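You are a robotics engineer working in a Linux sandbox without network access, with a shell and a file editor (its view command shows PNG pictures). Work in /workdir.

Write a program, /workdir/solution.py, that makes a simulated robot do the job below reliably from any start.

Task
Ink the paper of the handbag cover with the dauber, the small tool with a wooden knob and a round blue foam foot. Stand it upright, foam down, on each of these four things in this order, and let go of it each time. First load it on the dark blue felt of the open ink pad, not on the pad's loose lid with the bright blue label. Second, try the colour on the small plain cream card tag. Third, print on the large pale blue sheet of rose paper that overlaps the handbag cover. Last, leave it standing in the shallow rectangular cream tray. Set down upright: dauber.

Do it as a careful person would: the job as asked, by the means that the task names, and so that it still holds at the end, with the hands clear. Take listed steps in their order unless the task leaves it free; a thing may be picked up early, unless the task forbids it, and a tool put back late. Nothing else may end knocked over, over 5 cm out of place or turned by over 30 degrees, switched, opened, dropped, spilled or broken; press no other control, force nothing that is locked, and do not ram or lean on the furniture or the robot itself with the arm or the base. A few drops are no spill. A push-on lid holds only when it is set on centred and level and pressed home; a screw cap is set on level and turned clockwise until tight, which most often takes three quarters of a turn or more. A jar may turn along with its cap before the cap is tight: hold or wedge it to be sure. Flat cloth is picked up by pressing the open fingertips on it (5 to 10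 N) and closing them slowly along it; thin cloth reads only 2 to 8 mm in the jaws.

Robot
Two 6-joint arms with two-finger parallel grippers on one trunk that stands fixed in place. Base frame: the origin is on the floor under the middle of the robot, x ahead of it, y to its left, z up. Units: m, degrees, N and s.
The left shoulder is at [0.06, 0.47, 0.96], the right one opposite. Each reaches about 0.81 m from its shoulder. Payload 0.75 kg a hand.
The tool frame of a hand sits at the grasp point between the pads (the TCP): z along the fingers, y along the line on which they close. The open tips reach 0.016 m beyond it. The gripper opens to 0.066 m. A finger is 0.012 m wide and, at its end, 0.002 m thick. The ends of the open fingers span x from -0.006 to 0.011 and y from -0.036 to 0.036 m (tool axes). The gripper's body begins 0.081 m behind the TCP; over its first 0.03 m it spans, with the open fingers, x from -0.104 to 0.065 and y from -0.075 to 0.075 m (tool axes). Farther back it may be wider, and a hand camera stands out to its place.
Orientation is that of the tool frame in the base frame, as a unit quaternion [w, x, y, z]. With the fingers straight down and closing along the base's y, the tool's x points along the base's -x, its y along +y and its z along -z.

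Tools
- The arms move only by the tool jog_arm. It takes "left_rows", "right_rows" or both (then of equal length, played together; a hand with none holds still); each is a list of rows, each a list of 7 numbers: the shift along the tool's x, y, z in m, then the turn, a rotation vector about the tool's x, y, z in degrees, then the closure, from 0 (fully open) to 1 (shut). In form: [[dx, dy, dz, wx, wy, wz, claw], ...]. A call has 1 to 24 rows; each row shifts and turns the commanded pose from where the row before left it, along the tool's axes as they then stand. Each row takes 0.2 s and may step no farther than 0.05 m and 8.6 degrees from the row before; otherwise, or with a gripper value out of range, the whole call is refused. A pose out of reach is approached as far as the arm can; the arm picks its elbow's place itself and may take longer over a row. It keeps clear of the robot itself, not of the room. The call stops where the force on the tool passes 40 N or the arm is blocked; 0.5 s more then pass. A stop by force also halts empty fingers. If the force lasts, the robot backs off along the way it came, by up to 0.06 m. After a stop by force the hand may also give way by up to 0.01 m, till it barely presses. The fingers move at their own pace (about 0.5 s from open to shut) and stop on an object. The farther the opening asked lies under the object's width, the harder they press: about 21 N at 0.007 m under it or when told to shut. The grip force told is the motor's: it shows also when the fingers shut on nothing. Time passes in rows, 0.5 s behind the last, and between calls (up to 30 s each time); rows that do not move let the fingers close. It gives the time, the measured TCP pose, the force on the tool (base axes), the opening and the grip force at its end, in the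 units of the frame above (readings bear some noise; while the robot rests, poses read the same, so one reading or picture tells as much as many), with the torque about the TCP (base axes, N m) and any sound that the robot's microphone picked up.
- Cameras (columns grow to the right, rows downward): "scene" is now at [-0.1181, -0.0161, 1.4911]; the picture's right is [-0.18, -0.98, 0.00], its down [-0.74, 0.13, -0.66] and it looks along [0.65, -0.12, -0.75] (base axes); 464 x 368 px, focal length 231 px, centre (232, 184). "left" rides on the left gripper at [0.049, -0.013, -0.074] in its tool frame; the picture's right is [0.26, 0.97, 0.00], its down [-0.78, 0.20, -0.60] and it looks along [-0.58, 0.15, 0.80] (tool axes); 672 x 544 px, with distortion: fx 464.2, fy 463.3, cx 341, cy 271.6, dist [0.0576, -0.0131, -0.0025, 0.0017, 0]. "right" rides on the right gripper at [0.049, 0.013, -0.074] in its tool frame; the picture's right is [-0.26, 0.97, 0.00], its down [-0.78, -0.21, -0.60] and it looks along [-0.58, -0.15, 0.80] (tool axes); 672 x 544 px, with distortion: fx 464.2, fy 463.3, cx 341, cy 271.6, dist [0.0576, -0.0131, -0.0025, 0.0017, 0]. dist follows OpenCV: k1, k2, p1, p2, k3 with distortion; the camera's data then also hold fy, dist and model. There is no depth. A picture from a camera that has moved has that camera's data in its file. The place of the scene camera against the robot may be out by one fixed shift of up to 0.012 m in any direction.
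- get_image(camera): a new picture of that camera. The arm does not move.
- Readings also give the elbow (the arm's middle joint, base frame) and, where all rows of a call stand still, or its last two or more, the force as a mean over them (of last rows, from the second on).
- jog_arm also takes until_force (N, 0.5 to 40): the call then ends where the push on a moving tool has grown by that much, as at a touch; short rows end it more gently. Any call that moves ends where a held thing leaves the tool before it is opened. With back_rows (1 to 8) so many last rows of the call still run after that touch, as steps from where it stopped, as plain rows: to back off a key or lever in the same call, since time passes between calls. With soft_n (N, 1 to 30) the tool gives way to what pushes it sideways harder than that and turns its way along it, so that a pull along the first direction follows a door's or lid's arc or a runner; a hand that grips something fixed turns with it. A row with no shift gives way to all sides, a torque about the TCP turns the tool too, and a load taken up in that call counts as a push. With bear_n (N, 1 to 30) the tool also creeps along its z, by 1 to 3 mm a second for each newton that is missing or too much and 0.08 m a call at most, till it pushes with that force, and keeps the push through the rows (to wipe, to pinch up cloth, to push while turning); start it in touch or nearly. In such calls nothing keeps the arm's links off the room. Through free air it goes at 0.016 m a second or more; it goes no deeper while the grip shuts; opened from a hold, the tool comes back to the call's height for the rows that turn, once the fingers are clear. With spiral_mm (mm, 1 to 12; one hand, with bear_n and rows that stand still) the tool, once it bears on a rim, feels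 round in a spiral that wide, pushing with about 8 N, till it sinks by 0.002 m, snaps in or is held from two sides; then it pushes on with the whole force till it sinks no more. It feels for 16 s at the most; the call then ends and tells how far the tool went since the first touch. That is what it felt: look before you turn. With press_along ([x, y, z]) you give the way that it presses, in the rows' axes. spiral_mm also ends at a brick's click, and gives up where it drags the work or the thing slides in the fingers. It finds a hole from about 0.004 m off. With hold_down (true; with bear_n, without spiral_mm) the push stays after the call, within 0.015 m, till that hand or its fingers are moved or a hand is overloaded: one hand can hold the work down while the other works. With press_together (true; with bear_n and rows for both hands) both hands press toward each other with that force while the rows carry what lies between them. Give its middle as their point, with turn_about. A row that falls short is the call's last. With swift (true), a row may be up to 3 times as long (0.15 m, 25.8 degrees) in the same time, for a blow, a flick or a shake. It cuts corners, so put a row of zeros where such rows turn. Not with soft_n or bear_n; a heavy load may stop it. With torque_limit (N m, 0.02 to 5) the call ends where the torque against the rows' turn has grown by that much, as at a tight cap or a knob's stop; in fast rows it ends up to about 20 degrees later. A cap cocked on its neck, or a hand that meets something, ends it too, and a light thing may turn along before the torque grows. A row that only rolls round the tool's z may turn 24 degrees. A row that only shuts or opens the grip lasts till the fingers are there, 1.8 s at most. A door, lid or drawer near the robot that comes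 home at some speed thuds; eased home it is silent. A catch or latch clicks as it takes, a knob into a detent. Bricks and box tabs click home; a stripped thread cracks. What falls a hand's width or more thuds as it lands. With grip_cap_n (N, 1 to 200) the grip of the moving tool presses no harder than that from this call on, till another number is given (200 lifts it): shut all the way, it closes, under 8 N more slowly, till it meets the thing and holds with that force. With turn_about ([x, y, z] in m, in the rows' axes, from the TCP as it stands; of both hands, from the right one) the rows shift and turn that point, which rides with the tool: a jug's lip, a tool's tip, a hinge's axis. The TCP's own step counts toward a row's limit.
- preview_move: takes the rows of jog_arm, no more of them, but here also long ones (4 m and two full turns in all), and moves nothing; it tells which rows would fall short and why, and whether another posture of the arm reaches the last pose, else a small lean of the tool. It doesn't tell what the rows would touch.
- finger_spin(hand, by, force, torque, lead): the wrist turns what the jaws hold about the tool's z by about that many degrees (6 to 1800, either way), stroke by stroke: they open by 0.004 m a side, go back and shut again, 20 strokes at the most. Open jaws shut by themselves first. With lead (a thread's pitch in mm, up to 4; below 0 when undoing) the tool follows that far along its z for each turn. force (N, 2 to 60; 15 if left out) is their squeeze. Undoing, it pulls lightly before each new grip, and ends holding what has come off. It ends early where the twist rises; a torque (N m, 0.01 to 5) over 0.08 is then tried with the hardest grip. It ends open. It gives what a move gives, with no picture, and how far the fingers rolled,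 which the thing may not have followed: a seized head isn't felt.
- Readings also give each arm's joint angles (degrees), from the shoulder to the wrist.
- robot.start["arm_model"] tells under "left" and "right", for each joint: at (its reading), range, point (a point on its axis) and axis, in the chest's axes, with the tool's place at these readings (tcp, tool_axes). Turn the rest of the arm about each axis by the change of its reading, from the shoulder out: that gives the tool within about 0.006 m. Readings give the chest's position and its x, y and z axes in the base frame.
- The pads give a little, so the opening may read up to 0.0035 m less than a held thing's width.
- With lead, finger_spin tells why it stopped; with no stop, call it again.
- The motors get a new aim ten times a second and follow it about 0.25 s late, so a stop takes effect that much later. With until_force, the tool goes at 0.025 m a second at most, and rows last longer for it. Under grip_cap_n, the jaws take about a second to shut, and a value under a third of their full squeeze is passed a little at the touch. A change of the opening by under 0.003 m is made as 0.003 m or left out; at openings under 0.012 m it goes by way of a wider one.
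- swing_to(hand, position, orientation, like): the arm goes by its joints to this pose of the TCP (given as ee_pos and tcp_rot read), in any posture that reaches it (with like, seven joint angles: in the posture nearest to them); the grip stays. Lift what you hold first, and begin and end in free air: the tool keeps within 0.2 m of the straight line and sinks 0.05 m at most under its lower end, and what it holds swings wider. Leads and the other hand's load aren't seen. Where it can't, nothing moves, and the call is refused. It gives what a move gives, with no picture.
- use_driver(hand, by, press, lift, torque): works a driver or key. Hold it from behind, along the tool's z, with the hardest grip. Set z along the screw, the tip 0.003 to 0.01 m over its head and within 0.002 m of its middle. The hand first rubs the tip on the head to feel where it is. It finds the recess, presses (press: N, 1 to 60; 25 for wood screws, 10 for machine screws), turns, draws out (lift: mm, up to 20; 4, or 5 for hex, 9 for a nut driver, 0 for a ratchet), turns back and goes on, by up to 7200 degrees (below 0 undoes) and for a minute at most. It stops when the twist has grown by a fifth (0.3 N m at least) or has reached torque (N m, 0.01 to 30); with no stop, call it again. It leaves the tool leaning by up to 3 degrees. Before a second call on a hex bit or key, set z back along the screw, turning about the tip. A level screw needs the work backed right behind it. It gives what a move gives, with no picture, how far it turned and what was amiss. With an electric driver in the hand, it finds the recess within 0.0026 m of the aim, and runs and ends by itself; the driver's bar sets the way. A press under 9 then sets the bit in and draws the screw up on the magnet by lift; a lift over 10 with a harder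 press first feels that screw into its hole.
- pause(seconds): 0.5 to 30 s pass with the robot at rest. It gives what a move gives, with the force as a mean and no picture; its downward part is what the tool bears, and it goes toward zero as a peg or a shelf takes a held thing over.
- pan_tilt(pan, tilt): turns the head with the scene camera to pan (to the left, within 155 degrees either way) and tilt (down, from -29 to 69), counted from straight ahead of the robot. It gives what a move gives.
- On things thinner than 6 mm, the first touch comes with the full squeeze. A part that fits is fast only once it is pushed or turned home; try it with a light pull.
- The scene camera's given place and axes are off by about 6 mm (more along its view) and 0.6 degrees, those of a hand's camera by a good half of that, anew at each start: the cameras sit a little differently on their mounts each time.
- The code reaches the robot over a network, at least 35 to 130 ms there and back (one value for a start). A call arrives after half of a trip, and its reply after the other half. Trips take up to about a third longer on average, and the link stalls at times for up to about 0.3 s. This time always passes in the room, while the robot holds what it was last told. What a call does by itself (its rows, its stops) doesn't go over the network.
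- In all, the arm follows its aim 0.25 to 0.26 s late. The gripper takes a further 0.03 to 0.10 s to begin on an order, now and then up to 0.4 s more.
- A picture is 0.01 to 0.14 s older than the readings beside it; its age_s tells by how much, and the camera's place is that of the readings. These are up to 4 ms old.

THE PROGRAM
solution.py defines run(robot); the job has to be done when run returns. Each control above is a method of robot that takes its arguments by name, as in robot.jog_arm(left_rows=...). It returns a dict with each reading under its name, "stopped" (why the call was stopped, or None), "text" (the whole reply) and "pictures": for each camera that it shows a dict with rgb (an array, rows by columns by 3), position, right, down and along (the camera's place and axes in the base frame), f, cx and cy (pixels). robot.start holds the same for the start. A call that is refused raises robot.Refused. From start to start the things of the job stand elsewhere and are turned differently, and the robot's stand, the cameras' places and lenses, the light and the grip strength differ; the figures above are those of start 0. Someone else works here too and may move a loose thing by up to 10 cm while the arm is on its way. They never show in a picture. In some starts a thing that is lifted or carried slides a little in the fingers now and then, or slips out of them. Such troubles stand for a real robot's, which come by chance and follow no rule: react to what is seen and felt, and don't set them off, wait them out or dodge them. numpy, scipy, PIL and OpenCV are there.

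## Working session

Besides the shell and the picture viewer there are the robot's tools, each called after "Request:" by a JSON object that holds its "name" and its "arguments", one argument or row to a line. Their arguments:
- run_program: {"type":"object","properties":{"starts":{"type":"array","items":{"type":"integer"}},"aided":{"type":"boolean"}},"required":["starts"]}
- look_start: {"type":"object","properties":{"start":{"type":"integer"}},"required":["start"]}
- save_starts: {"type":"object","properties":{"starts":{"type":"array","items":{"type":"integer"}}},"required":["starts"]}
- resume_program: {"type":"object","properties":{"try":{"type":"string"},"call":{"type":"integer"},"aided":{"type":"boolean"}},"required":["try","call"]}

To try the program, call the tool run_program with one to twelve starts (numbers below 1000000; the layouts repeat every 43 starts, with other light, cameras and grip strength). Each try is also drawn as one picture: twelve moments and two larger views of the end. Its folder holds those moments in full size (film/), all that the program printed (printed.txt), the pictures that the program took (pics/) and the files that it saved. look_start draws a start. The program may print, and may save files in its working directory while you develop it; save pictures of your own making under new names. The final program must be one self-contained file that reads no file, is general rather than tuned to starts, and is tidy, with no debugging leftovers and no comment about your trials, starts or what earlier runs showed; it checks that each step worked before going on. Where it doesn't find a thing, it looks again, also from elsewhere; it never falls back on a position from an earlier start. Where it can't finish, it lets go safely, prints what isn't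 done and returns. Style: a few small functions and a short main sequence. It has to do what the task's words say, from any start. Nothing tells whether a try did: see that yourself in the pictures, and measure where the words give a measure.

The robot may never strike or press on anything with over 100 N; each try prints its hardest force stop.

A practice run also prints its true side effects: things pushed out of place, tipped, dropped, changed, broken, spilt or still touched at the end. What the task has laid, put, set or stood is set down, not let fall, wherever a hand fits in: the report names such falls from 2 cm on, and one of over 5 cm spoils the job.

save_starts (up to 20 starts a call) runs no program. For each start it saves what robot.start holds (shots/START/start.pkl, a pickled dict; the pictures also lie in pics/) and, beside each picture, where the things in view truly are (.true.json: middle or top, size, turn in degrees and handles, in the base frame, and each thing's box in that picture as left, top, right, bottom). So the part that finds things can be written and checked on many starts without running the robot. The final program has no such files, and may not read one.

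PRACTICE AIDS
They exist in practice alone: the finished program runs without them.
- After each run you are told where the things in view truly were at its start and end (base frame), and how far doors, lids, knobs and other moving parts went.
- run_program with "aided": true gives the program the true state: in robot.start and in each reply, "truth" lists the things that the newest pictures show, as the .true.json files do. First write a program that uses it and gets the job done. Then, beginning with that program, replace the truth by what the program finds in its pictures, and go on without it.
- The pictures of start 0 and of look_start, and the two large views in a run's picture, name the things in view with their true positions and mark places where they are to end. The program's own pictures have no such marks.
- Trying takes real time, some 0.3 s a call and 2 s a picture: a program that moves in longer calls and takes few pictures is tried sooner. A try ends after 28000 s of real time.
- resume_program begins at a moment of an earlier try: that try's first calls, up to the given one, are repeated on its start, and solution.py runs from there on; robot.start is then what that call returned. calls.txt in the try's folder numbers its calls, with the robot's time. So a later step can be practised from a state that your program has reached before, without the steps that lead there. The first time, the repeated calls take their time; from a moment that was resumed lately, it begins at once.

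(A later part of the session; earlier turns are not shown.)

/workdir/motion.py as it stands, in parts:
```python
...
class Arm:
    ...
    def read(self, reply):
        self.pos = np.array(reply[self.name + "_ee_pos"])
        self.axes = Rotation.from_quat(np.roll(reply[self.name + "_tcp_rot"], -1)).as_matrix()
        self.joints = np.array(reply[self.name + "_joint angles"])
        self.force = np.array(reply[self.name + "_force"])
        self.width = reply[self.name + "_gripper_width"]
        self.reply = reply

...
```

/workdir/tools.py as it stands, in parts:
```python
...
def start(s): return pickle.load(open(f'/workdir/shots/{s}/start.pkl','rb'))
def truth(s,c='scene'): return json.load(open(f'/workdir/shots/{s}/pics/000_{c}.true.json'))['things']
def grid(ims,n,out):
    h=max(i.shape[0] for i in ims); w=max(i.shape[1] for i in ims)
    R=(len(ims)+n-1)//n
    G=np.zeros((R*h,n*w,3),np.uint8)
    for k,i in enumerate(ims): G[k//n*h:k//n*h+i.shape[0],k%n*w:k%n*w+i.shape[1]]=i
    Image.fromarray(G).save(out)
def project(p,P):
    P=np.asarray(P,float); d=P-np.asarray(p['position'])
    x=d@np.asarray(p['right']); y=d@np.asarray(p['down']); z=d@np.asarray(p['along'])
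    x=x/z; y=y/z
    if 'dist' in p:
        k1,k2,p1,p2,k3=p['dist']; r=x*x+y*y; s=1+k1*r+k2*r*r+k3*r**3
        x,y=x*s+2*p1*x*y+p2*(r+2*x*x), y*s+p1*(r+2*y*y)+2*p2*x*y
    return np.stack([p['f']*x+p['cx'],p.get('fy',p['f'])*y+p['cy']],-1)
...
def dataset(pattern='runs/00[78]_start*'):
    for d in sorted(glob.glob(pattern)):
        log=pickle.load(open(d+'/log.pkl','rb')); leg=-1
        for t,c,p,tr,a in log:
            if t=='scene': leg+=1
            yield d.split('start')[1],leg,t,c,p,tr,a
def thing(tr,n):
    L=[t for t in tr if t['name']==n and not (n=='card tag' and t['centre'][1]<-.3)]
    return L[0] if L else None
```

View /workdir/tmp/a.png

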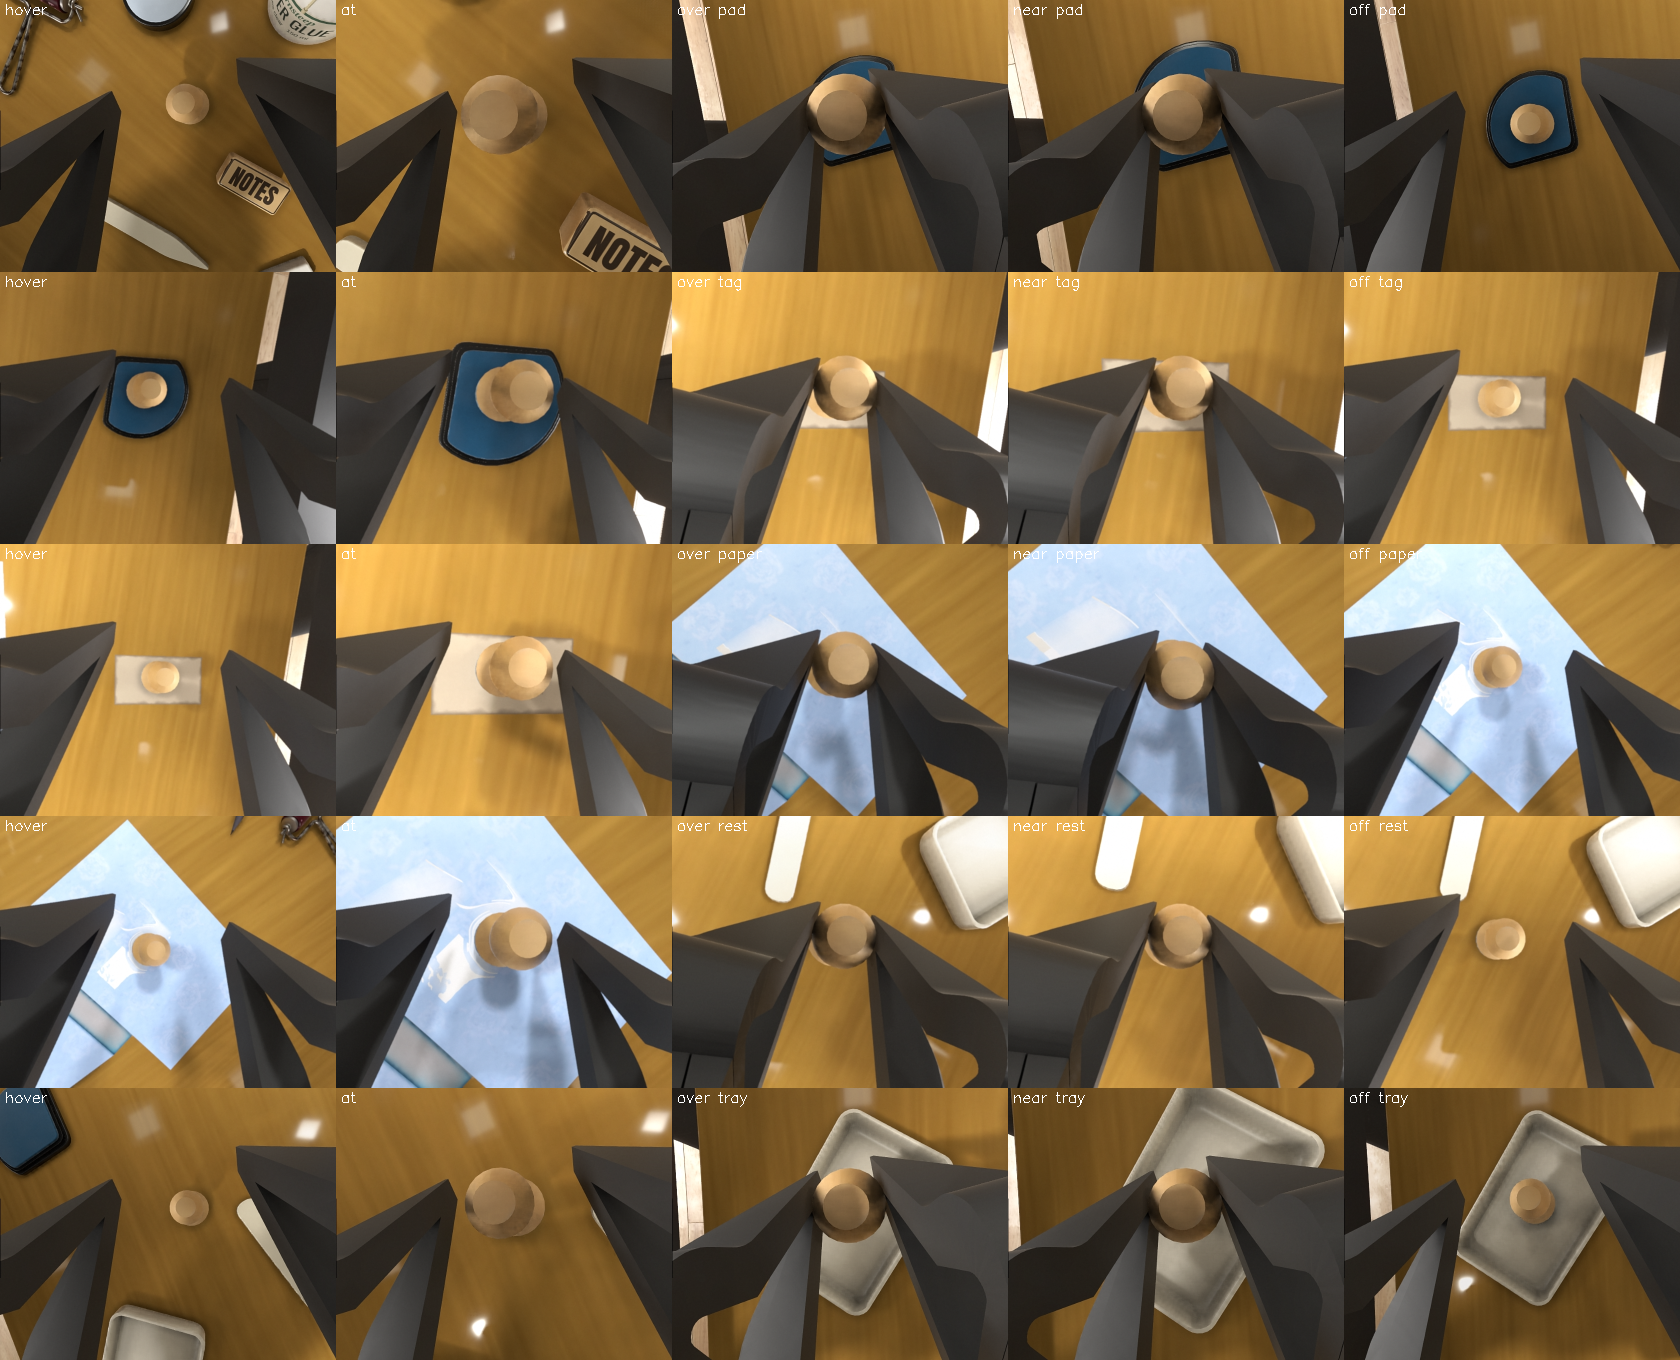

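View /workdir/tmp/b.png

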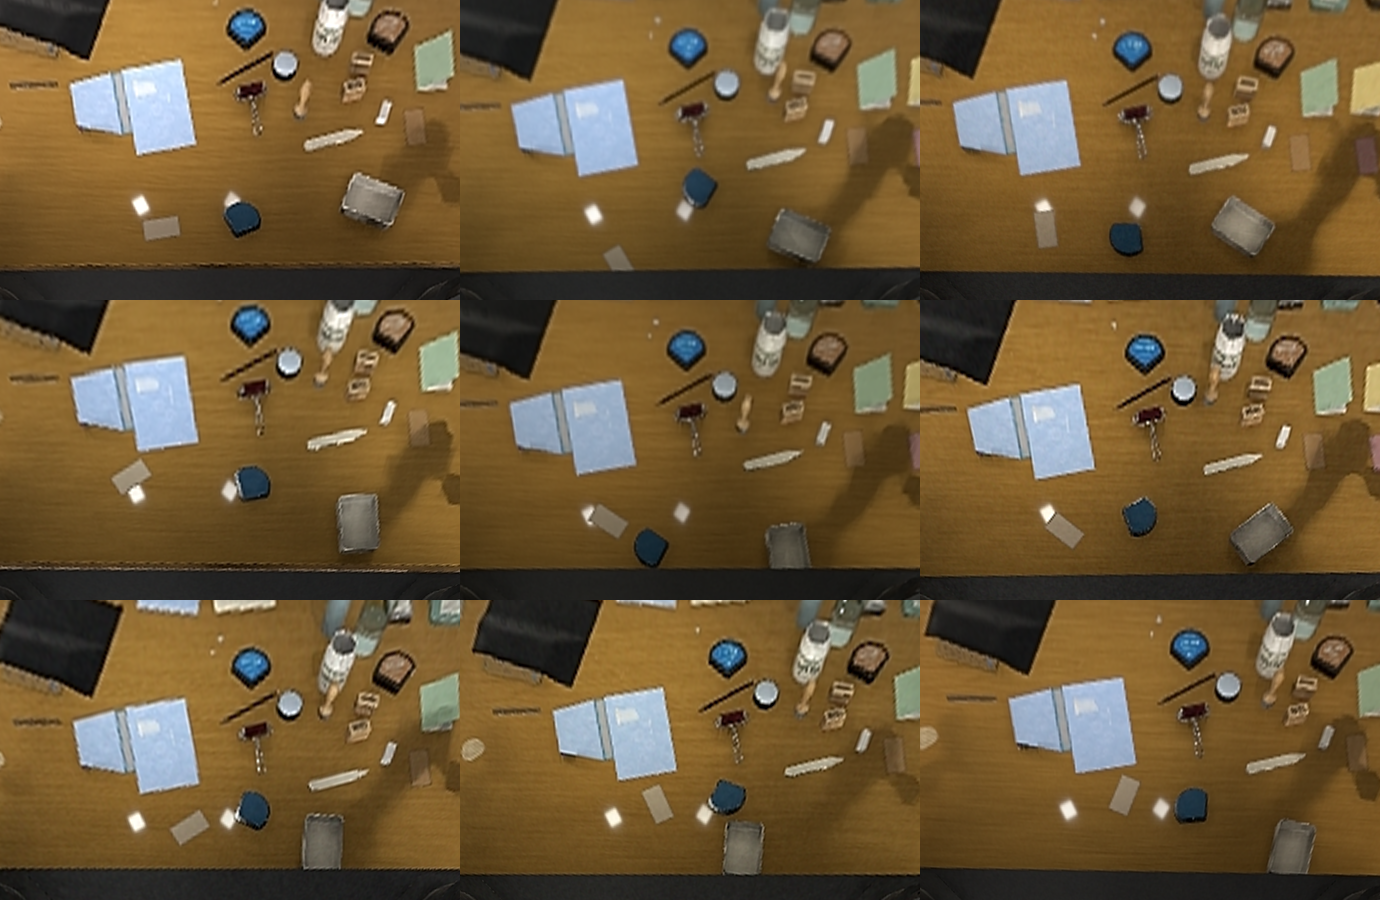

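```bash
cd /workdir; cat > tmp/w1.py <<'E'
import sys; sys.path.insert(0,'/workdir')
from tools import *
def tint(p,s=1.0):
    x=np.log(cv2.GaussianBlur(p['rgb'].astype(np.float32),(0,0),s)+6)
    t=np.dstack([x[...,0]-x[...,1],x[...,2]-x[...,1],x[...,1]])
    m=(t[...,1]<-.6)&(t[...,0]>.05)&(t[...,0]<.6)
    return t-np.median(t[m],0)
if __name__=='__main__':
    ims=[]
    rng=np.random.default_rng(0)
    D=[d for d in dataset() if d[2] in('hover','low','at') or d[2].startswith('off')]
    for k in rng.choice(len(D),16,replace=False):
        s,leg,tag,c,p,tr,a=D[k]
        d=thing(tr,'ink dauber'); u,v=project(p,d['centre']).astype(int)
        t=tint(p)
        cr=lambda im: cv2.getRectSubPix(im,(220,220),(float(u),float(v)))
        b=cv2.applyColorMap(np.clip((t[...,1]+.1)*230,0,255).astype(np.uint8),cv2.COLORMAP_TURBO)[...,::-1]
        aa=cv2.applyColorMap(np.clip((t[...,0]+.5)*400,0,255).astype(np.uint8),cv2.COLORMAP_TURBO)[...,::-1]
        ims+=[cr(p['rgb']),cr(np.ascontiguousarray(b))]
    grid(ims,8,'tmp/a.png')
E
python tmp/w1.py
```

```text
(no output)
```

View /workdir/tmp/a.png

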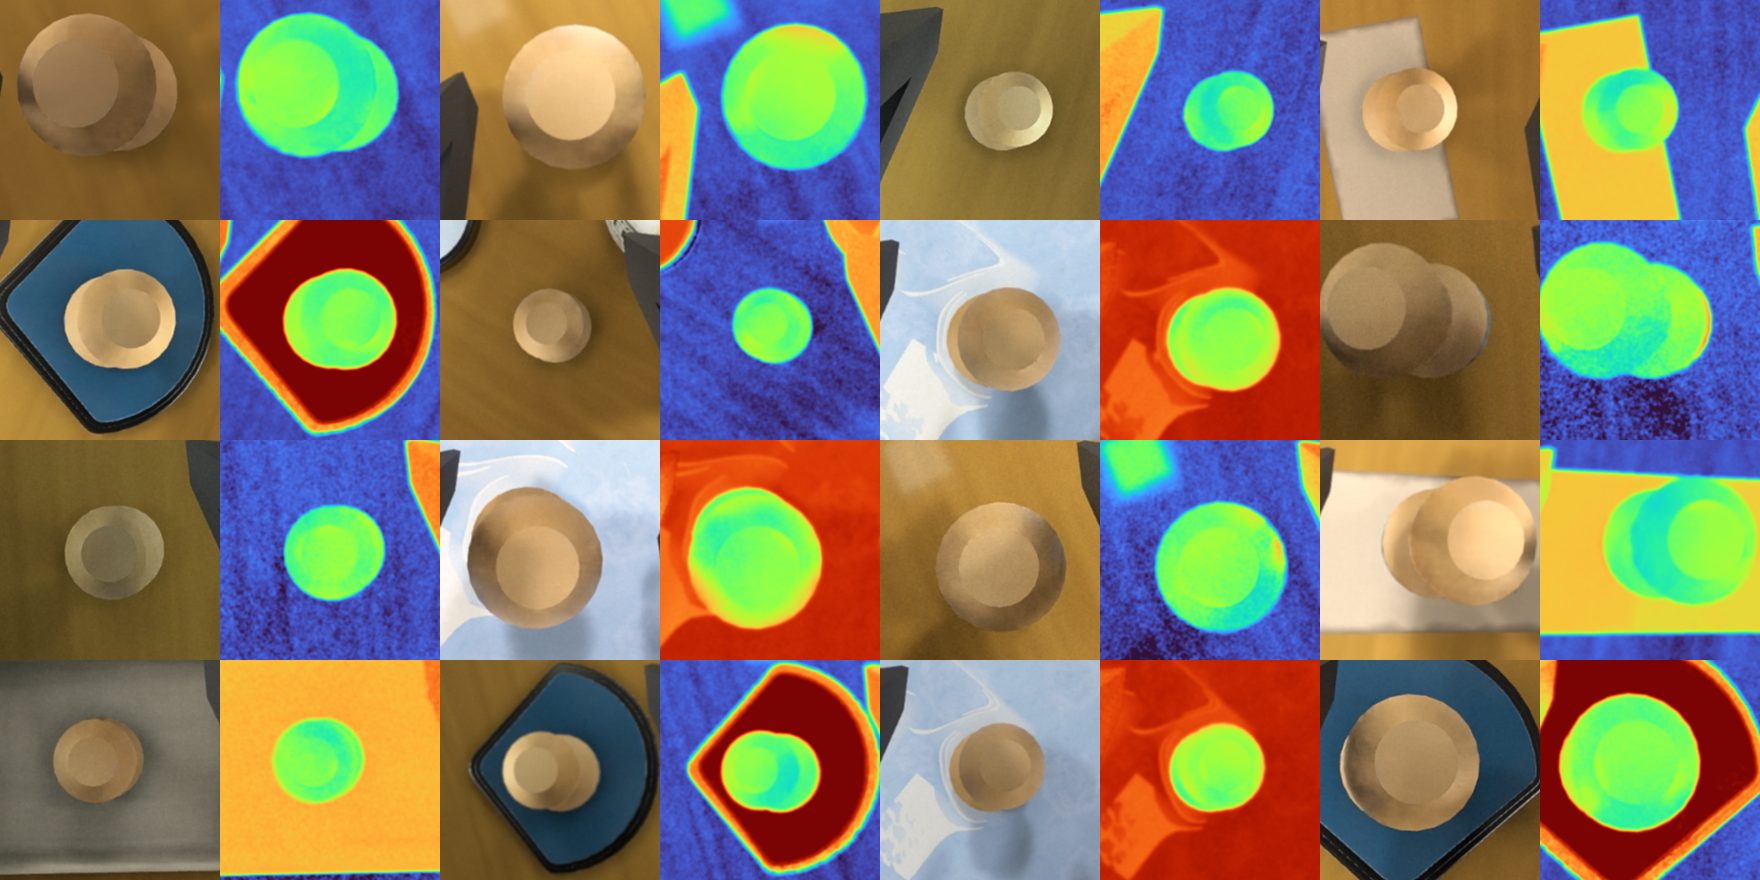

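```bash
cd /workdir; cat > tmp/w2.py <<'E'
import sys; sys.path.insert(0,'/workdir')
from tools import *
ims=[]
D=[d for d in dataset('runs/008_start[013]') if d[2] in('off pad','off tag','over pad','over tag')]
for s,leg,tag,c,p,tr,a in D:
    pos,axes,w=a
    K=np.array([[p['f'],0,p['cx']],[0,p['fy'],p['cy']],[0,0,1]])
    im=cv2.undistort(p['rgb'],K,p['dist'])
    q={k:v for k,v in p.items() if k!='dist'}
    im=(255*(im/255.)**.6).astype(np.uint8)
    for sd in(1,-1):
        P=np.array([(x,sd*(w/2+y),z) for x,y,z in [(-0.008,-0.003,0.020),(0.014,-0.003,0.020),(0.014,0.008,0.020),(0.028,0.045,-0.03),(-0.05,-0.003,-0.04),(0.028,-0.003,-0.045),(-.03,.05,-.04)]])
        uv=project(q,pos+P@axes.T)
        cv2.polylines(im,[cv2.convexHull(uv.astype(np.int32))],True,(255,0,0),2)
    ims.append(cv2.resize(im,None,fx=.6,fy=.6,interpolation=cv2.INTER_AREA))
grid(ims,4,'tmp/a.png')
E
python tmp/w2.py
```

```text
(no output)
```

View /workdir/tmp/a.png

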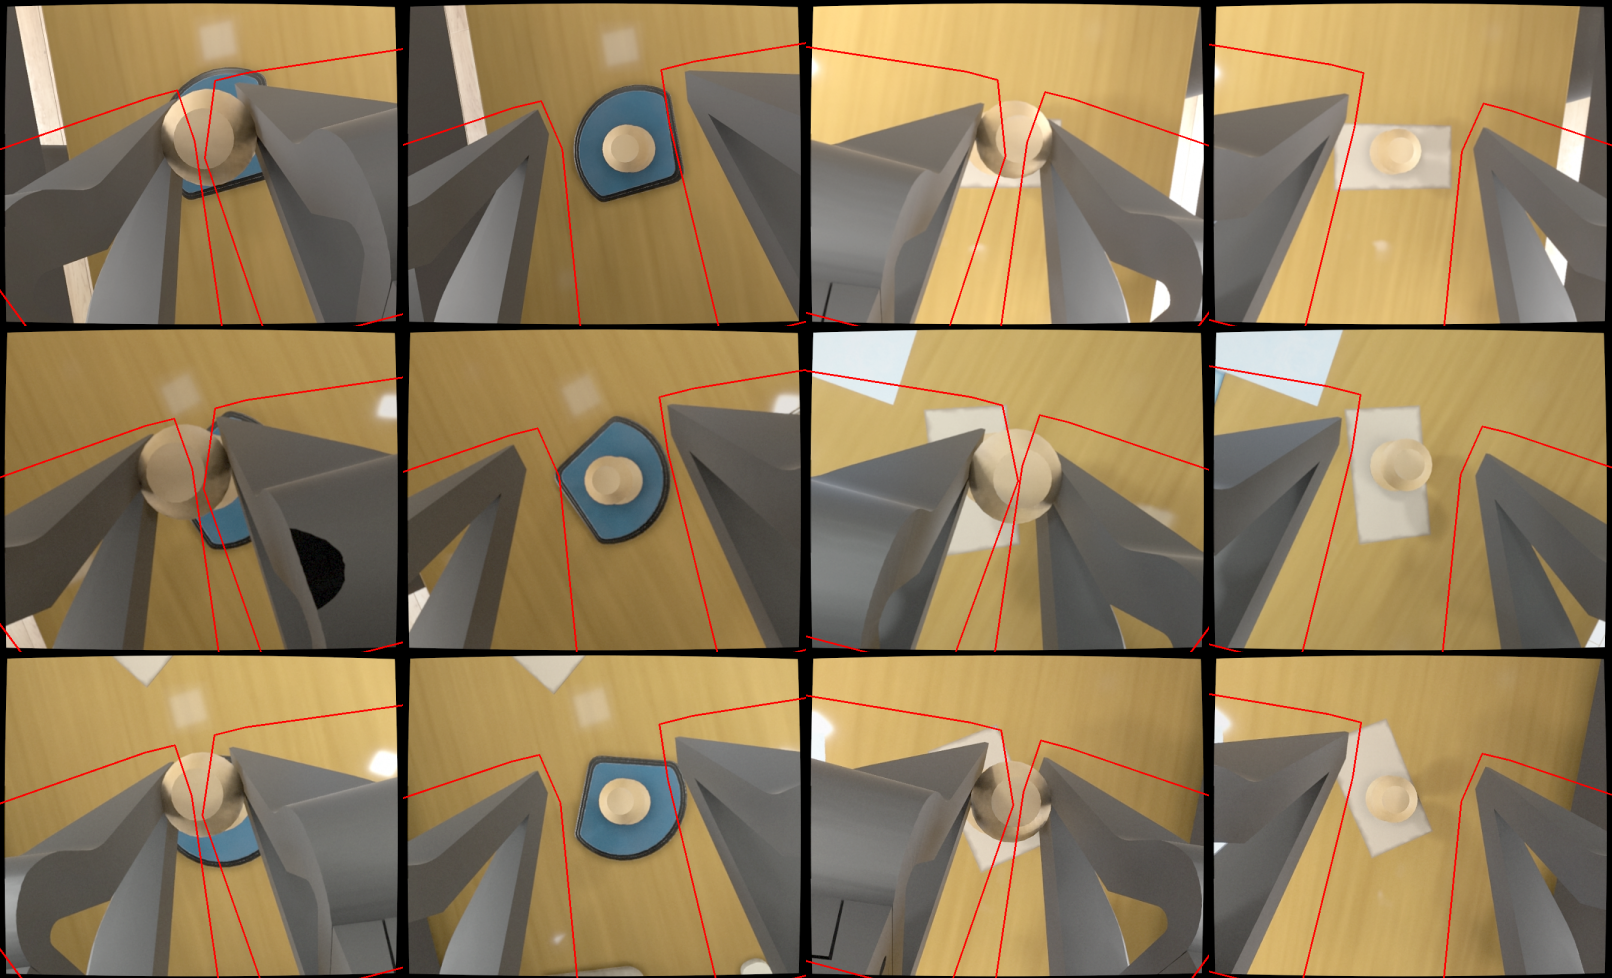

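```bash
cd /workdir; cat > vision.py <<'E'
from collections import namedtuple

import cv2
import numpy as np
from scipy.optimize import minimize

TABLE = 0.75
KNOB = 0.053
UP = np.array([0.0, 0.0, 1.0])
# The dauber's wooden part as (height over the foam's sole, radius).
PROFILE = np.array([[6, 16], [12, 16], [17, 6.8], [29, 6.2], [47, 11.5], [57, 12.5], [66, 6.5]]) / 1000
# Corners of a finger in tool axes; y counts from its inner face.
FINGER = np.array([[-7, 0, 18], [12, 0, 18], [13, 8, 18], [27, 45, -30], [-50, 0, -40], [28, 0, -45], [-30, 50, -40]]) / 1000

# size: the rectangle that is seen; rim, floor: heights of that outline and of the standing surface;
# low, high: bounds on log(red / green), log(green) and log(blue / green), counted from the table's.
Kind = namedtuple("Kind", "size rim floor low high")
KINDS = {
    "pad": Kind((0.076, 0.070), 0.012, 0.012, (-2.0, -1.5, 0.80), (-0.52, -0.03, 2.0)),
    "tag": Kind((0.090, 0.050), 0.000, 0.000, (-0.32, -0.45, 0.46), (-0.08, 0.85, 0.78)),
    "paper": Kind((0.210, 0.148), 0.001, 0.001, (-0.62, -0.25, 0.68), (-0.20, 2.00, 1.15)),
    "tray": Kind((0.128, 0.088), 0.025, 0.003, (-0.36, -0.65, 0.46), (-0.08, 2.00, 0.85)),
    "table": Kind((0.080, 0.080), 0.000, 0.000, (-0.20, -1.00, -0.5), (0.30, 1.00, 0.20)),
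}
Spot = namedtuple("Spot", "pos angle")
Dauber = namedtuple("Dauber", "knob axis")


class View:
    """An undistorted picture, with its colours measured against the table's."""

    def __init__(self, picture, arm=None):
        lens = np.array([[picture["f"], 0, picture["cx"]], [0, picture.get("fy", picture["f"]), picture["cy"]], [0, 0, 1]])
        self.matrix = lens @ np.array([picture["right"], picture["down"], picture["along"]])
        self.origin, self.focal = np.array(picture["position"]), picture["f"]
        rgb = cv2.undistort(picture["rgb"], lens, np.array(picture.get("dist", [0.0] * 5)))
        self.hidden = (rgb.max(axis=2) == 0).astype(np.uint8)
        red, green, blue = cv2.split(np.log(cv2.GaussianBlur(rgb.astype(np.float32), (0, 0), self.focal / 500) + 6))
        self.tint = np.dstack([red - green, green, blue - green])
        ochre = self.within((0.05, 0, -3), (0.6, 9, -0.6))
        self.tint -= np.median(self.tint[ochre], axis=0) if ochre.any() else 0
        if arm:
            for side in (1, -1):
                self.fill(self.hidden, arm.pos + (FINGER + [0, arm.width / 2, 0]) * [1, side, 1] @ arm.axes.T)

    def within(self, low, high):
        return np.all((self.tint > low) & (self.tint < high), axis=2)

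    def project(self, points):
        pixels = (points - self.origin) @ self.matrix.T
        return pixels[..., :2] / np.maximum(pixels[..., 2:], 1e-3)

    def fill(self, canvas, points):
        cv2.fillConvexPoly(canvas, cv2.convexHull(self.project(points).astype(np.int32)), 1)

    def sample(self, image, points):
        return cv2.remap(image.astype(np.float32), self.project(points).astype(np.float32), None, cv2.INTER_LINEAR)


def level_grid(centre, radius, step):
    x, y = np.meshgrid(*[np.arange(-int(radius / step), int(radius / step) + 1) * step] * 2)
    return centre + np.dstack([x, y, 0 * x])


def beyond(offsets, size, angle):
    """How far level offsets from a turned rectangle's middle lie outside it."""
    along = offsets[..., 0] * np.cos(angle) + offsets[..., 1] * np.sin(angle)
    across = offsets[..., 1] * np.cos(angle) - offsets[..., 0] * np.sin(angle)
    return np.maximum(np.abs(along) - size[0] / 2, np.abs(across) - size[1] / 2)


def find_spot(view, name, near, radius, least=0.25, debug=False):
    """Match a thing's rectangle to the pixels of its colour, within a radius of a place."""
    kind, step = KINDS[name], 0.001 + radius / 150
    table = view.within(KINDS["table"].low, KINDS["table"].high)
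    wood = view.within((-0.3, -9, 0.2), (0.1, 9, 0.5))
    known = (view.hidden == 0) & ~wood
    votes = np.where(view.within(kind.low, kind.high) & known, 1, np.where(table, -1, -0.5 * known))
    half = np.hypot(*kind.size) / 2 + 0.015
    grid = level_grid(np.r_[near[:2], TABLE + kind.rim], radius + half, step)
    votes = view.sample(votes, grid)
    far = np.linalg.norm((grid - near)[..., :2], axis=2) / radius
    best = (-np.inf,)
    for angle in np.radians(np.arange(0, 180, 5)):
        outside = beyond(level_grid(0, half, step), kind.size, angle)
        inner = np.clip(0.5 - outside / step, 0, 1)
        band = (outside > 0.004) & (outside < 0.014)
        score = (cv2.filter2D(votes, -1, inner) - cv2.filter2D(np.maximum(votes, 0), -1, 2.0 * band)) / inner.sum()
        ranked = np.where(far < 1, score - 0.05 * far ** 2, -np.inf)
        at = np.unravel_index(ranked.argmax(), ranked.shape)
        if ranked[at] > best[0]:
            best = ranked[at], grid[at], angle, score[at]
    _, pos, angle, score = best
    seen = np.abs(votes[beyond(grid - pos, kind.size, angle) < 0]).mean()
    if debug:
        return pos, angle, score, seen
    if score > max(least, 0.6 * seen):
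        return Spot(np.r_[pos[:2], TABLE + kind.floor], angle)
E
cat > tmp/t_scene.py <<'E'
import sys,time; sys.path.insert(0,'/workdir')
from tools import *
import vision as V
NM={'pad':'ink pad','tag':'card tag','paper':'rose paper','tray':'scrap tray'}
def true(tr,n):
    L=[t for t in tr if t['name']==NM[n] and 'centre' in t and not(n=='tag' and t['centre'][1]<-.3)]
    return np.array(L[0]['centre']) if L else None
if __name__=='__main__':
    items=[(f'd{d[0]}',d[4],d[5]) for d in dataset() if d[2]=='scene' and d[1]==0]+[(s,start(s)['pictures']['scene'],truth(s)) for s in range(30)]
    for s,p,tr in items:
        t=time.time(); v=V.View(p); row=f'{s:>4}'
        for n in NM:
            pos,ang,sc,seen=V.find_spot(v,n,np.array([.3,0,.75]),.52,debug=True)
            T=true(tr,n); e=(pos-T)[:2]*1000 if T is not None else [np.nan]*2
            row+=f' | {n} {e[0]:4.0f} {e[1]:4.0f} {sc:.2f} {seen:.2f}'
        print(row, round(time.time()-t,1))
E
python tmp/t_scene.py
```

```text
 d10 | pad   13    1 0.62 0.76 | tag   11    4 0.76 0.81 | paper   13    9 0.88 0.98 | tray    9    2 0.87 0.97 1.7
  d9 | pad   10    3 0.53 0.70 | tag   65 -488 0.54 0.96 | paper   13    4 0.87 1.00 | tray   11   -3 0.94 0.98 1.7
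  d0 | pad    1   -7 0.68 0.80 | tag   11   -3 0.84 0.92 | paper   13   -6 0.88 1.00 | tray   -2   -7 0.89 1.00 1.7
  d1 | pad   15   -5 0.61 0.75 | tag   16    3 0.80 0.87 | paper   26    0 0.85 0.99 | tray   11   -1 0.92 0.99 1.6
 d12 | pad    5    9 0.63 0.79 | tag   13    8 0.76 0.88 | paper   13    8 0.88 1.00 | tray   16    6 0.74 0.89 1.7
  d2 | pad   -6    1 0.60 0.77 | tag    2    9 0.77 0.84 | paper    4   13 0.88 0.99 | tray    3    4 0.93 0.97 1.7
  d3 | pad   15   -8 0.61 0.77 | tag   13   -4 0.75 0.80 | paper   19   -4 0.87 0.99 | tray  nan  nan 0.94 0.96 1.7
  d4 | pad   -5    1 0.56 0.73 | tag   -3    4 0.75 0.80 | paper   -4    6 0.88 0.98 | tray  nan  nan 0.93 0.94 1.7
  d5 | pad    9    2 0.69 0.80 | tag   12    6 0.88 0.90 | paper   18    6 0.86 1.00 | tray    5    2 0.93 0.97 1.7
  d7 | pad    8    8 0.59 0.69 | tag    5    9 0.80 0.83 | paper    9   15 0.88 0.99 | tray    9    6 0.94 0.98 1.6
   0 | pad   -3   -7 0.68 0.84 | tag   11   -3 0.83 0.92 | paper   13  -10 0.74 0.90 | tray  nan  nan 0.90 1.00 1.6
   1 | pad   19   -5 0.60 0.75 | tag   16    3 0.79 0.87 | paper    8    5 0.50 0.77 | tray  nan  nan 0.91 0.98 1.6
   2 | pad   -1    1 0.61 0.77 | tag    2    9 0.78 0.84 | paper   13  120 0.56 0.86 | tray  nan  nan 0.92 0.96 1.6
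   3 | pad   11   -8 0.61 0.76 | tag   13   -4 0.76 0.80 | paper   14   -4 0.81 0.96 | tray   13   -6 0.94 0.97 1.6
   4 | pad   -5    1 0.57 0.74 | tag   -3    4 0.74 0.80 | paper   -4    1 0.79 0.92 | tray   -4    3 0.92 0.95 1.6
   5 | pad    9    2 0.68 0.79 | tag   12    6 0.88 0.89 | paper   13    6 0.60 0.88 | tray    5    2 0.93 0.98 1.6
   6 | pad   17   -1 0.64 0.75 | tag   18    6 0.79 0.82 | paper   22   -4 0.75 0.90 | tray  nan  nan 0.94 0.98 1.6
   7 | pad    8    8 0.60 0.70 | tag    0    9 0.83 0.86 | paper    9   10 0.77 0.92 | tray    9    6 0.94 0.99 1.6
   8 | pad    8    2 0.57 0.74 | tag   13    0 0.74 0.80 | paper   18    1 0.72 0.91 | tray   12   -4 0.93 0.94 1.6
   9 | pad   10    3 0.51 0.71 | tag   69 -488 0.52 0.98 | paper    9   -0 0.69 0.91 | tray   11   -3 0.94 0.98 1.6
  10 | pad   13    1 0.62 0.75 | tag   11    4 0.74 0.80 | paper   13   18 0.65 0.88 | tray    9    2 0.85 0.97 1.7
  11 | pad   12   15 0.66 0.75 | tag    8   20 0.80 0.88 | paper   13   18 0.76 0.92 | tray    8   15 0.91 0.99 1.6
  12 | pad    5    9 0.62 0.81 | tag   13    8 0.75 0.88 | paper   13    8 0.86 0.99 | tray   16    6 0.74 0.88 1.6
  13 | pad   16    7 0.43 0.67 | tag   14    6 0.84 0.87 | paper   17   -3 0.76 0.91 | tray    5    2 0.86 0.99 1.6
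  14 | pad    4    1 0.61 0.78 | tag    1    1 0.76 0.84 | paper   -6  -10 0.27 0.70 | tray  nan  nan 0.90 0.99 1.6
  15 | pad    9  -10 0.61 0.76 | tag    7   -2 0.77 0.82 | paper   17   -5 0.82 0.94 | tray    3   -6 0.90 0.96 1.6
  16 | pad   15    3 0.62 0.77 | tag   13   11 0.79 0.86 | paper    8   18 0.41 0.74 | tray   14    7 0.80 1.00 1.6
  17 | pad   18    9 0.65 0.76 | tag   17    8 0.74 0.80 | paper   18    9 0.81 0.97 | tray   15    9 0.94 0.97 1.6
  18 | pad   12    2 0.54 0.72 | tag    3    2 0.78 0.83 | paper   -1   -5 0.47 0.75 | tray    1    1 0.90 0.96 1.6
  19 | pad   -3    2 0.49 0.69 | tag    3   -4 0.65 0.82 | paper   17  104 0.32 0.73 | tray    1    3 0.89 0.97 1.6
  20 | pad   11   -5 0.55 0.73 | tag    4   -8 0.81 0.85 | paper    7   -4 0.60 0.84 | tray    4  -10 0.88 0.99 1.5
  21 | pad    6  -11 0.59 0.75 | tag    3   -7 0.82 0.85 | paper    4   -8 0.84 0.96 | tray    2   -9 0.88 0.99 1.5
  22 | pad    8    3 0.62 0.73 | tag   10    8 0.73 0.85 | paper   13    9 0.67 0.88 | tray    1    7 0.94 0.97 1.6
  23 | pad  -11  -10 0.68 0.79 | tag   -4   -1 0.80 0.89 | paper   -5   -4 0.65 0.87 | tray  -17   -7 0.92 0.99 1.6
  24 | pad   12    4 0.71 0.82 | tag   14   14 0.88 0.89 | paper   18    9 0.81 0.97 | tray  nan  nan 0.87 0.99 1.7
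  25 | pad   -5   -1 0.63 0.78 | tag   -6    5 0.82 0.88 | paper   -4    9 0.77 0.93 | tray   -4    2 0.95 0.99 1.6
  26 | pad    2    2 0.61 0.76 | tag    6    6 0.83 0.86 | paper  -32   24 0.31 0.70 | tray    4    5 0.91 0.97 1.6
  27 | pad   -0  -10 0.46 0.68 | tag   -5   -1 0.77 0.86 | paper   -4   -4 0.78 0.91 | tray   -0   -7 0.90 0.99 1.6
  28 | pad   13    3 0.50 0.72 | tag   14   -3 0.82 0.89 | paper   14   -4 0.85 0.99 | tray   12  -14 0.80 0.99 1.6
  29 | pad    5   -4 0.62 0.72 | tag    9    0 0.65 0.77 | paper    9    5 0.58 0.86 | tray    3   -2 0.91 0.98 1.6
```

```bash
cd /workdir; python - <<'E'
import re
s=open('vision.py').read()
s=s.replace('''    known = (view.hidden == 0) & ~wood
    votes = np.where(view.within(kind.low, kind.high) & known, 1, np.where(table, -1, -0.5 * known))
''','''    dark = view.within((-0.5, -9, 0.2), (0.1, -0.45, 1.0))
    match = view.within(kind.low, kind.high) & (view.hidden == 0)
    votes = np.where(match, 1, np.where(table | ~(wood | dark | (view.hidden > 0)), -1, 0))
''').replace('2.0 * band','4.0 * band').replace('least=0.25, debug=False','least=0.25, debug=False, avoid=None').replace('''    best = (-np.inf,)
''','''    if avoid is not None:
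        far = np.where(np.linalg.norm((grid - avoid)[..., :2], axis=2) < 0.05, 9, far)
    best = (-np.inf,)
''')
open('vision.py','w').write(s)
s=open('tmp/t_scene.py').read()
s=s.replace("row+=f' | {n} {e[0]:4.0f} {e[1]:4.0f} {sc:.2f} {seen:.2f}'","p2,_,sc2,seen2=V.find_spot(v,n,np.array([.3,0,.75]),.52,debug=True,avoid=pos)\n            row+=f' | {n} {np.hypot(*e):3.0f} {sc:.2f} {sc/seen:.2f} ({sc2:.2f} {sc2/(seen2+1e-3):.2f})'").replace("for s in range(30)","for s in range(10,30)")
open('tmp/t_scene.py','w').write(s)
E
python tmp/t_scene.py
```

```text
 d10 | pad  13 0.63 0.85 (0.00 0.00) | tag  12 0.77 0.90 (0.14 0.99) | paper  16 0.78 0.80 (0.56 0.59) | tray  10 0.74 0.76 (0.17 0.33) 2.9
  d9 | pad  10 0.54 0.75 (0.00 0.00) | tag   7 0.59 0.99 (0.18 0.24) | paper  14 0.75 0.76 (0.57 0.59) | tray  11 0.86 0.88 (0.36 0.44) 2.9
  d0 | pad   2 0.72 0.91 (0.00 0.00) | tag   8 0.80 0.85 (0.22 0.35) | paper  15 0.77 0.77 (0.58 0.60) | tray   7 0.76 0.76 (0.31 0.34) 2.9
  d1 | pad  20 0.63 0.83 (-0.00 -0.00) | tag  17 0.77 0.86 (0.25 0.34) | paper  26 0.71 0.72 (0.55 0.58) | tray  11 0.78 0.79 (0.12 0.14) 2.9
 d12 | pad  10 0.66 0.84 (-0.00 -0.00) | tag   9 0.65 0.74 (0.15 0.99) | paper  16 0.76 0.77 (0.57 0.59) | tray  17 0.78 0.93 (0.32 0.34) 3.1
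  d2 | pad   6 0.62 0.82 (-0.00 -0.00) | tag   9 0.81 0.89 (0.18 0.21) | paper  14 0.77 0.78 (0.56 0.58) | tray   5 0.89 0.91 (0.30 0.34) 3.1
  d3 | pad  18 0.60 0.75 (-0.00 -0.00) | tag  14 0.81 0.96 (0.09 0.55) | paper  19 0.75 0.76 (0.57 0.60) | tray nan 0.94 0.96 (0.35 0.38) 3.1
  d4 | pad   5 0.53 0.72 (0.00 0.00) | tag   5 0.80 0.94 (0.14 0.15) | paper   7 0.78 0.79 (0.56 0.59) | tray nan 0.94 0.99 (0.36 0.86) 3.1
  d5 | pad  10 0.70 0.88 (-0.00 -0.00) | tag  13 0.90 0.98 (0.00 0.01) | paper  19 0.73 0.73 (0.57 0.59) | tray   5 0.90 0.92 (0.21 0.34) 3.2
  d7 | pad  14 0.64 0.89 (-0.00 -0.07) | tag  10 0.85 0.96 (0.15 0.16) | paper  17 0.77 0.77 (0.55 0.58) | tray  11 0.89 0.90 (0.31 0.39) 3.1
  10 | pad  13 0.62 0.82 (-0.00 -0.00) | tag  12 0.78 0.90 (0.35 0.81) | paper  16 0.57 0.66 (0.49 0.59) | tray  10 0.68 0.69 (0.11 0.13) 3.1
  11 | pad  17 0.63 0.78 (-0.00 -0.00) | tag  22 0.74 0.81 (0.25 0.29) | paper  23 0.70 0.78 (0.50 0.57) | tray  18 0.82 0.83 (0.34 0.39) 3.1
  12 | pad  13 0.65 0.81 (0.00 0.00) | tag   9 0.64 0.73 (0.10 0.99) | paper  14 0.75 0.76 (0.55 0.58) | tray  17 0.78 0.93 (0.31 0.35) 3.1
  13 | pad  18 0.30 0.40 (0.00 0.00) | tag  15 0.86 0.94 (0.15 0.85) | paper  17 0.69 0.76 (0.47 0.56) | tray   5 0.71 0.71 (0.46 0.52) 3.0
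  14 | pad   7 0.61 0.79 (-0.00 -0.00) | tag   1 0.72 0.81 (0.35 0.48) | paper  10 0.41 0.75 (0.25 0.36) | tray nan 0.79 0.79 (0.28 0.65) 3.1
  15 | pad  13 0.56 0.71 (-0.00 -0.00) | tag   7 0.82 0.96 (0.17 0.83) | paper  18 0.74 0.79 (0.51 0.56) | tray   7 0.82 0.85 (0.17 0.37) 3.0
  16 | pad  11 0.62 0.77 (-0.00 -0.00) | tag  17 0.79 0.88 (0.39 0.77) | paper  22 0.53 0.85 (0.27 0.33) | tray  15 0.59 0.59 (0.22 0.62) 3.1
  17 | pad  23 0.65 0.85 (0.00 0.00) | tag  19 0.81 0.94 (0.08 0.08) | paper  20 0.68 0.70 (0.56 0.60) | tray  18 0.93 0.95 (0.20 0.43) 3.2
  18 | pad  17 0.52 0.71 (-0.00 -0.00) | tag   4 0.82 0.94 (0.19 0.79) | paper  10 0.49 0.70 (0.36 0.51) | tray   2 0.86 0.89 (0.26 0.66) 3.1
  19 | pad   7 0.43 0.58 (0.00 0.00) | tag   5 0.55 0.63 (0.18 0.91) | paper 105 0.40 0.65 (0.35 0.68) | tray   5 0.74 0.76 (0.52 0.72) 3.1
  20 | pad  11 0.53 0.74 (-0.00 -0.00) | tag   9 0.82 0.93 (0.33 0.79) | paper   8 0.60 0.74 (0.31 0.46) | tray  13 0.74 0.74 (0.26 0.58) 3.2
  21 | pad  12 0.63 0.83 (0.00 0.00) | tag   8 0.86 0.96 (0.13 0.19) | paper   9 0.75 0.79 (0.52 0.56) | tray   9 0.70 0.70 (0.25 0.66) 3.1
  22 | pad   9 0.58 0.71 (-0.00 -0.00) | tag  16 0.73 0.83 (0.38 0.57) | paper  16 0.59 0.68 (0.39 0.49) | tray   7 0.90 0.92 (0.27 0.41) 3.1
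  23 | pad  12 0.71 0.90 (-0.00 -0.00) | tag   4 0.76 0.83 (0.12 0.27) | paper  14 0.58 0.68 (0.45 0.58) | tray  18 0.83 0.84 (0.29 0.80) 3.1
  24 | pad  13 0.74 0.89 (0.00 0.00) | tag  20 0.92 0.97 (0.27 0.75) | paper  20 0.69 0.71 (0.54 0.59) | tray nan 0.68 0.68 (0.47 0.72) 3.1
  25 | pad   6 0.60 0.78 (0.00 0.00) | tag   8 0.80 0.88 (0.23 0.92) | paper  10 0.70 0.77 (0.49 0.55) | tray   5 0.87 0.88 (0.28 0.30) 3.1
  26 | pad   3 0.60 0.75 (-0.00 -0.00) | tag   8 0.88 0.97 (0.16 0.83) | paper  40 0.34 0.52 (0.22 0.41) | tray   6 0.79 0.82 (0.54 0.61) 3.1
  27 | pad  14 0.38 0.52 (-0.00 -0.00) | tag   5 0.75 0.83 (0.50 0.73) | paper   6 0.76 0.85 (0.44 0.53) | tray   7 0.74 0.74 (0.38 0.84) 3.1
  28 | pad  11 0.48 0.65 (-0.00 -0.04) | tag  15 0.79 0.86 (0.18 0.21) | paper  15 0.72 0.72 (0.58 0.60) | tray  16 0.53 0.53 (0.30 0.35) 3.1
  29 | pad  11 0.66 0.94 (-0.00 -0.08) | tag   9 0.75 0.96 (0.25 0.31) | paper  14 0.53 0.66 (0.38 0.46) | tray   4 0.79 0.80 (0.34 0.58) 3.2
```

```bash
cd /workdir; cat > tmp/v1.py <<'E'
import sys,time; sys.path.insert(0,'/workdir'); sys.path.insert(0,'/workdir/tmp')
from tools import *
import vision as V
from t_scene import true
ims=[]
for s,n in [(13,'pad'),(27,'pad'),(19,'pad'),(28,'tray'),(16,'tray'),(24,'tray'),(19,'tag'),(12,'tag'),(12,'paper'),(28,'paper')]:
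    p=start(s)['pictures']['scene']; v=V.View(p); T=true(truth(s),n)
    if T is None: T=V.find_spot(v,n,np.array([.3,0,.75]),.52,debug=True)[0]
    g=V.level_grid(T,.14 if n=='paper' else .09,.0014 if n=='paper' else .0009)[:200,:200]
    k=V.KINDS[n]
    ims.append(v.sample(p['rgb'],g).astype(np.uint8))
    m=np.dstack([(v.tint[...,i]>k.low[i])&(v.tint[...,i]<k.high[i]) for i in range(3)])
    ims.append((v.sample(m,g)*255).astype(np.uint8))
    for i,(lo,hi) in ((0,(-1,.3)),(2,(-.1,1.1))):
        ims.append(cv2.applyColorMap(np.clip((v.sample(v.tint[...,i],g)-lo)/(hi-lo)*255,0,255).astype(np.uint8),cv2.COLORMAP_TURBO)[...,::-1])
grid(ims,8,'tmp/a.png')
E
python tmp/v1.py
```

```text
(no output)
```

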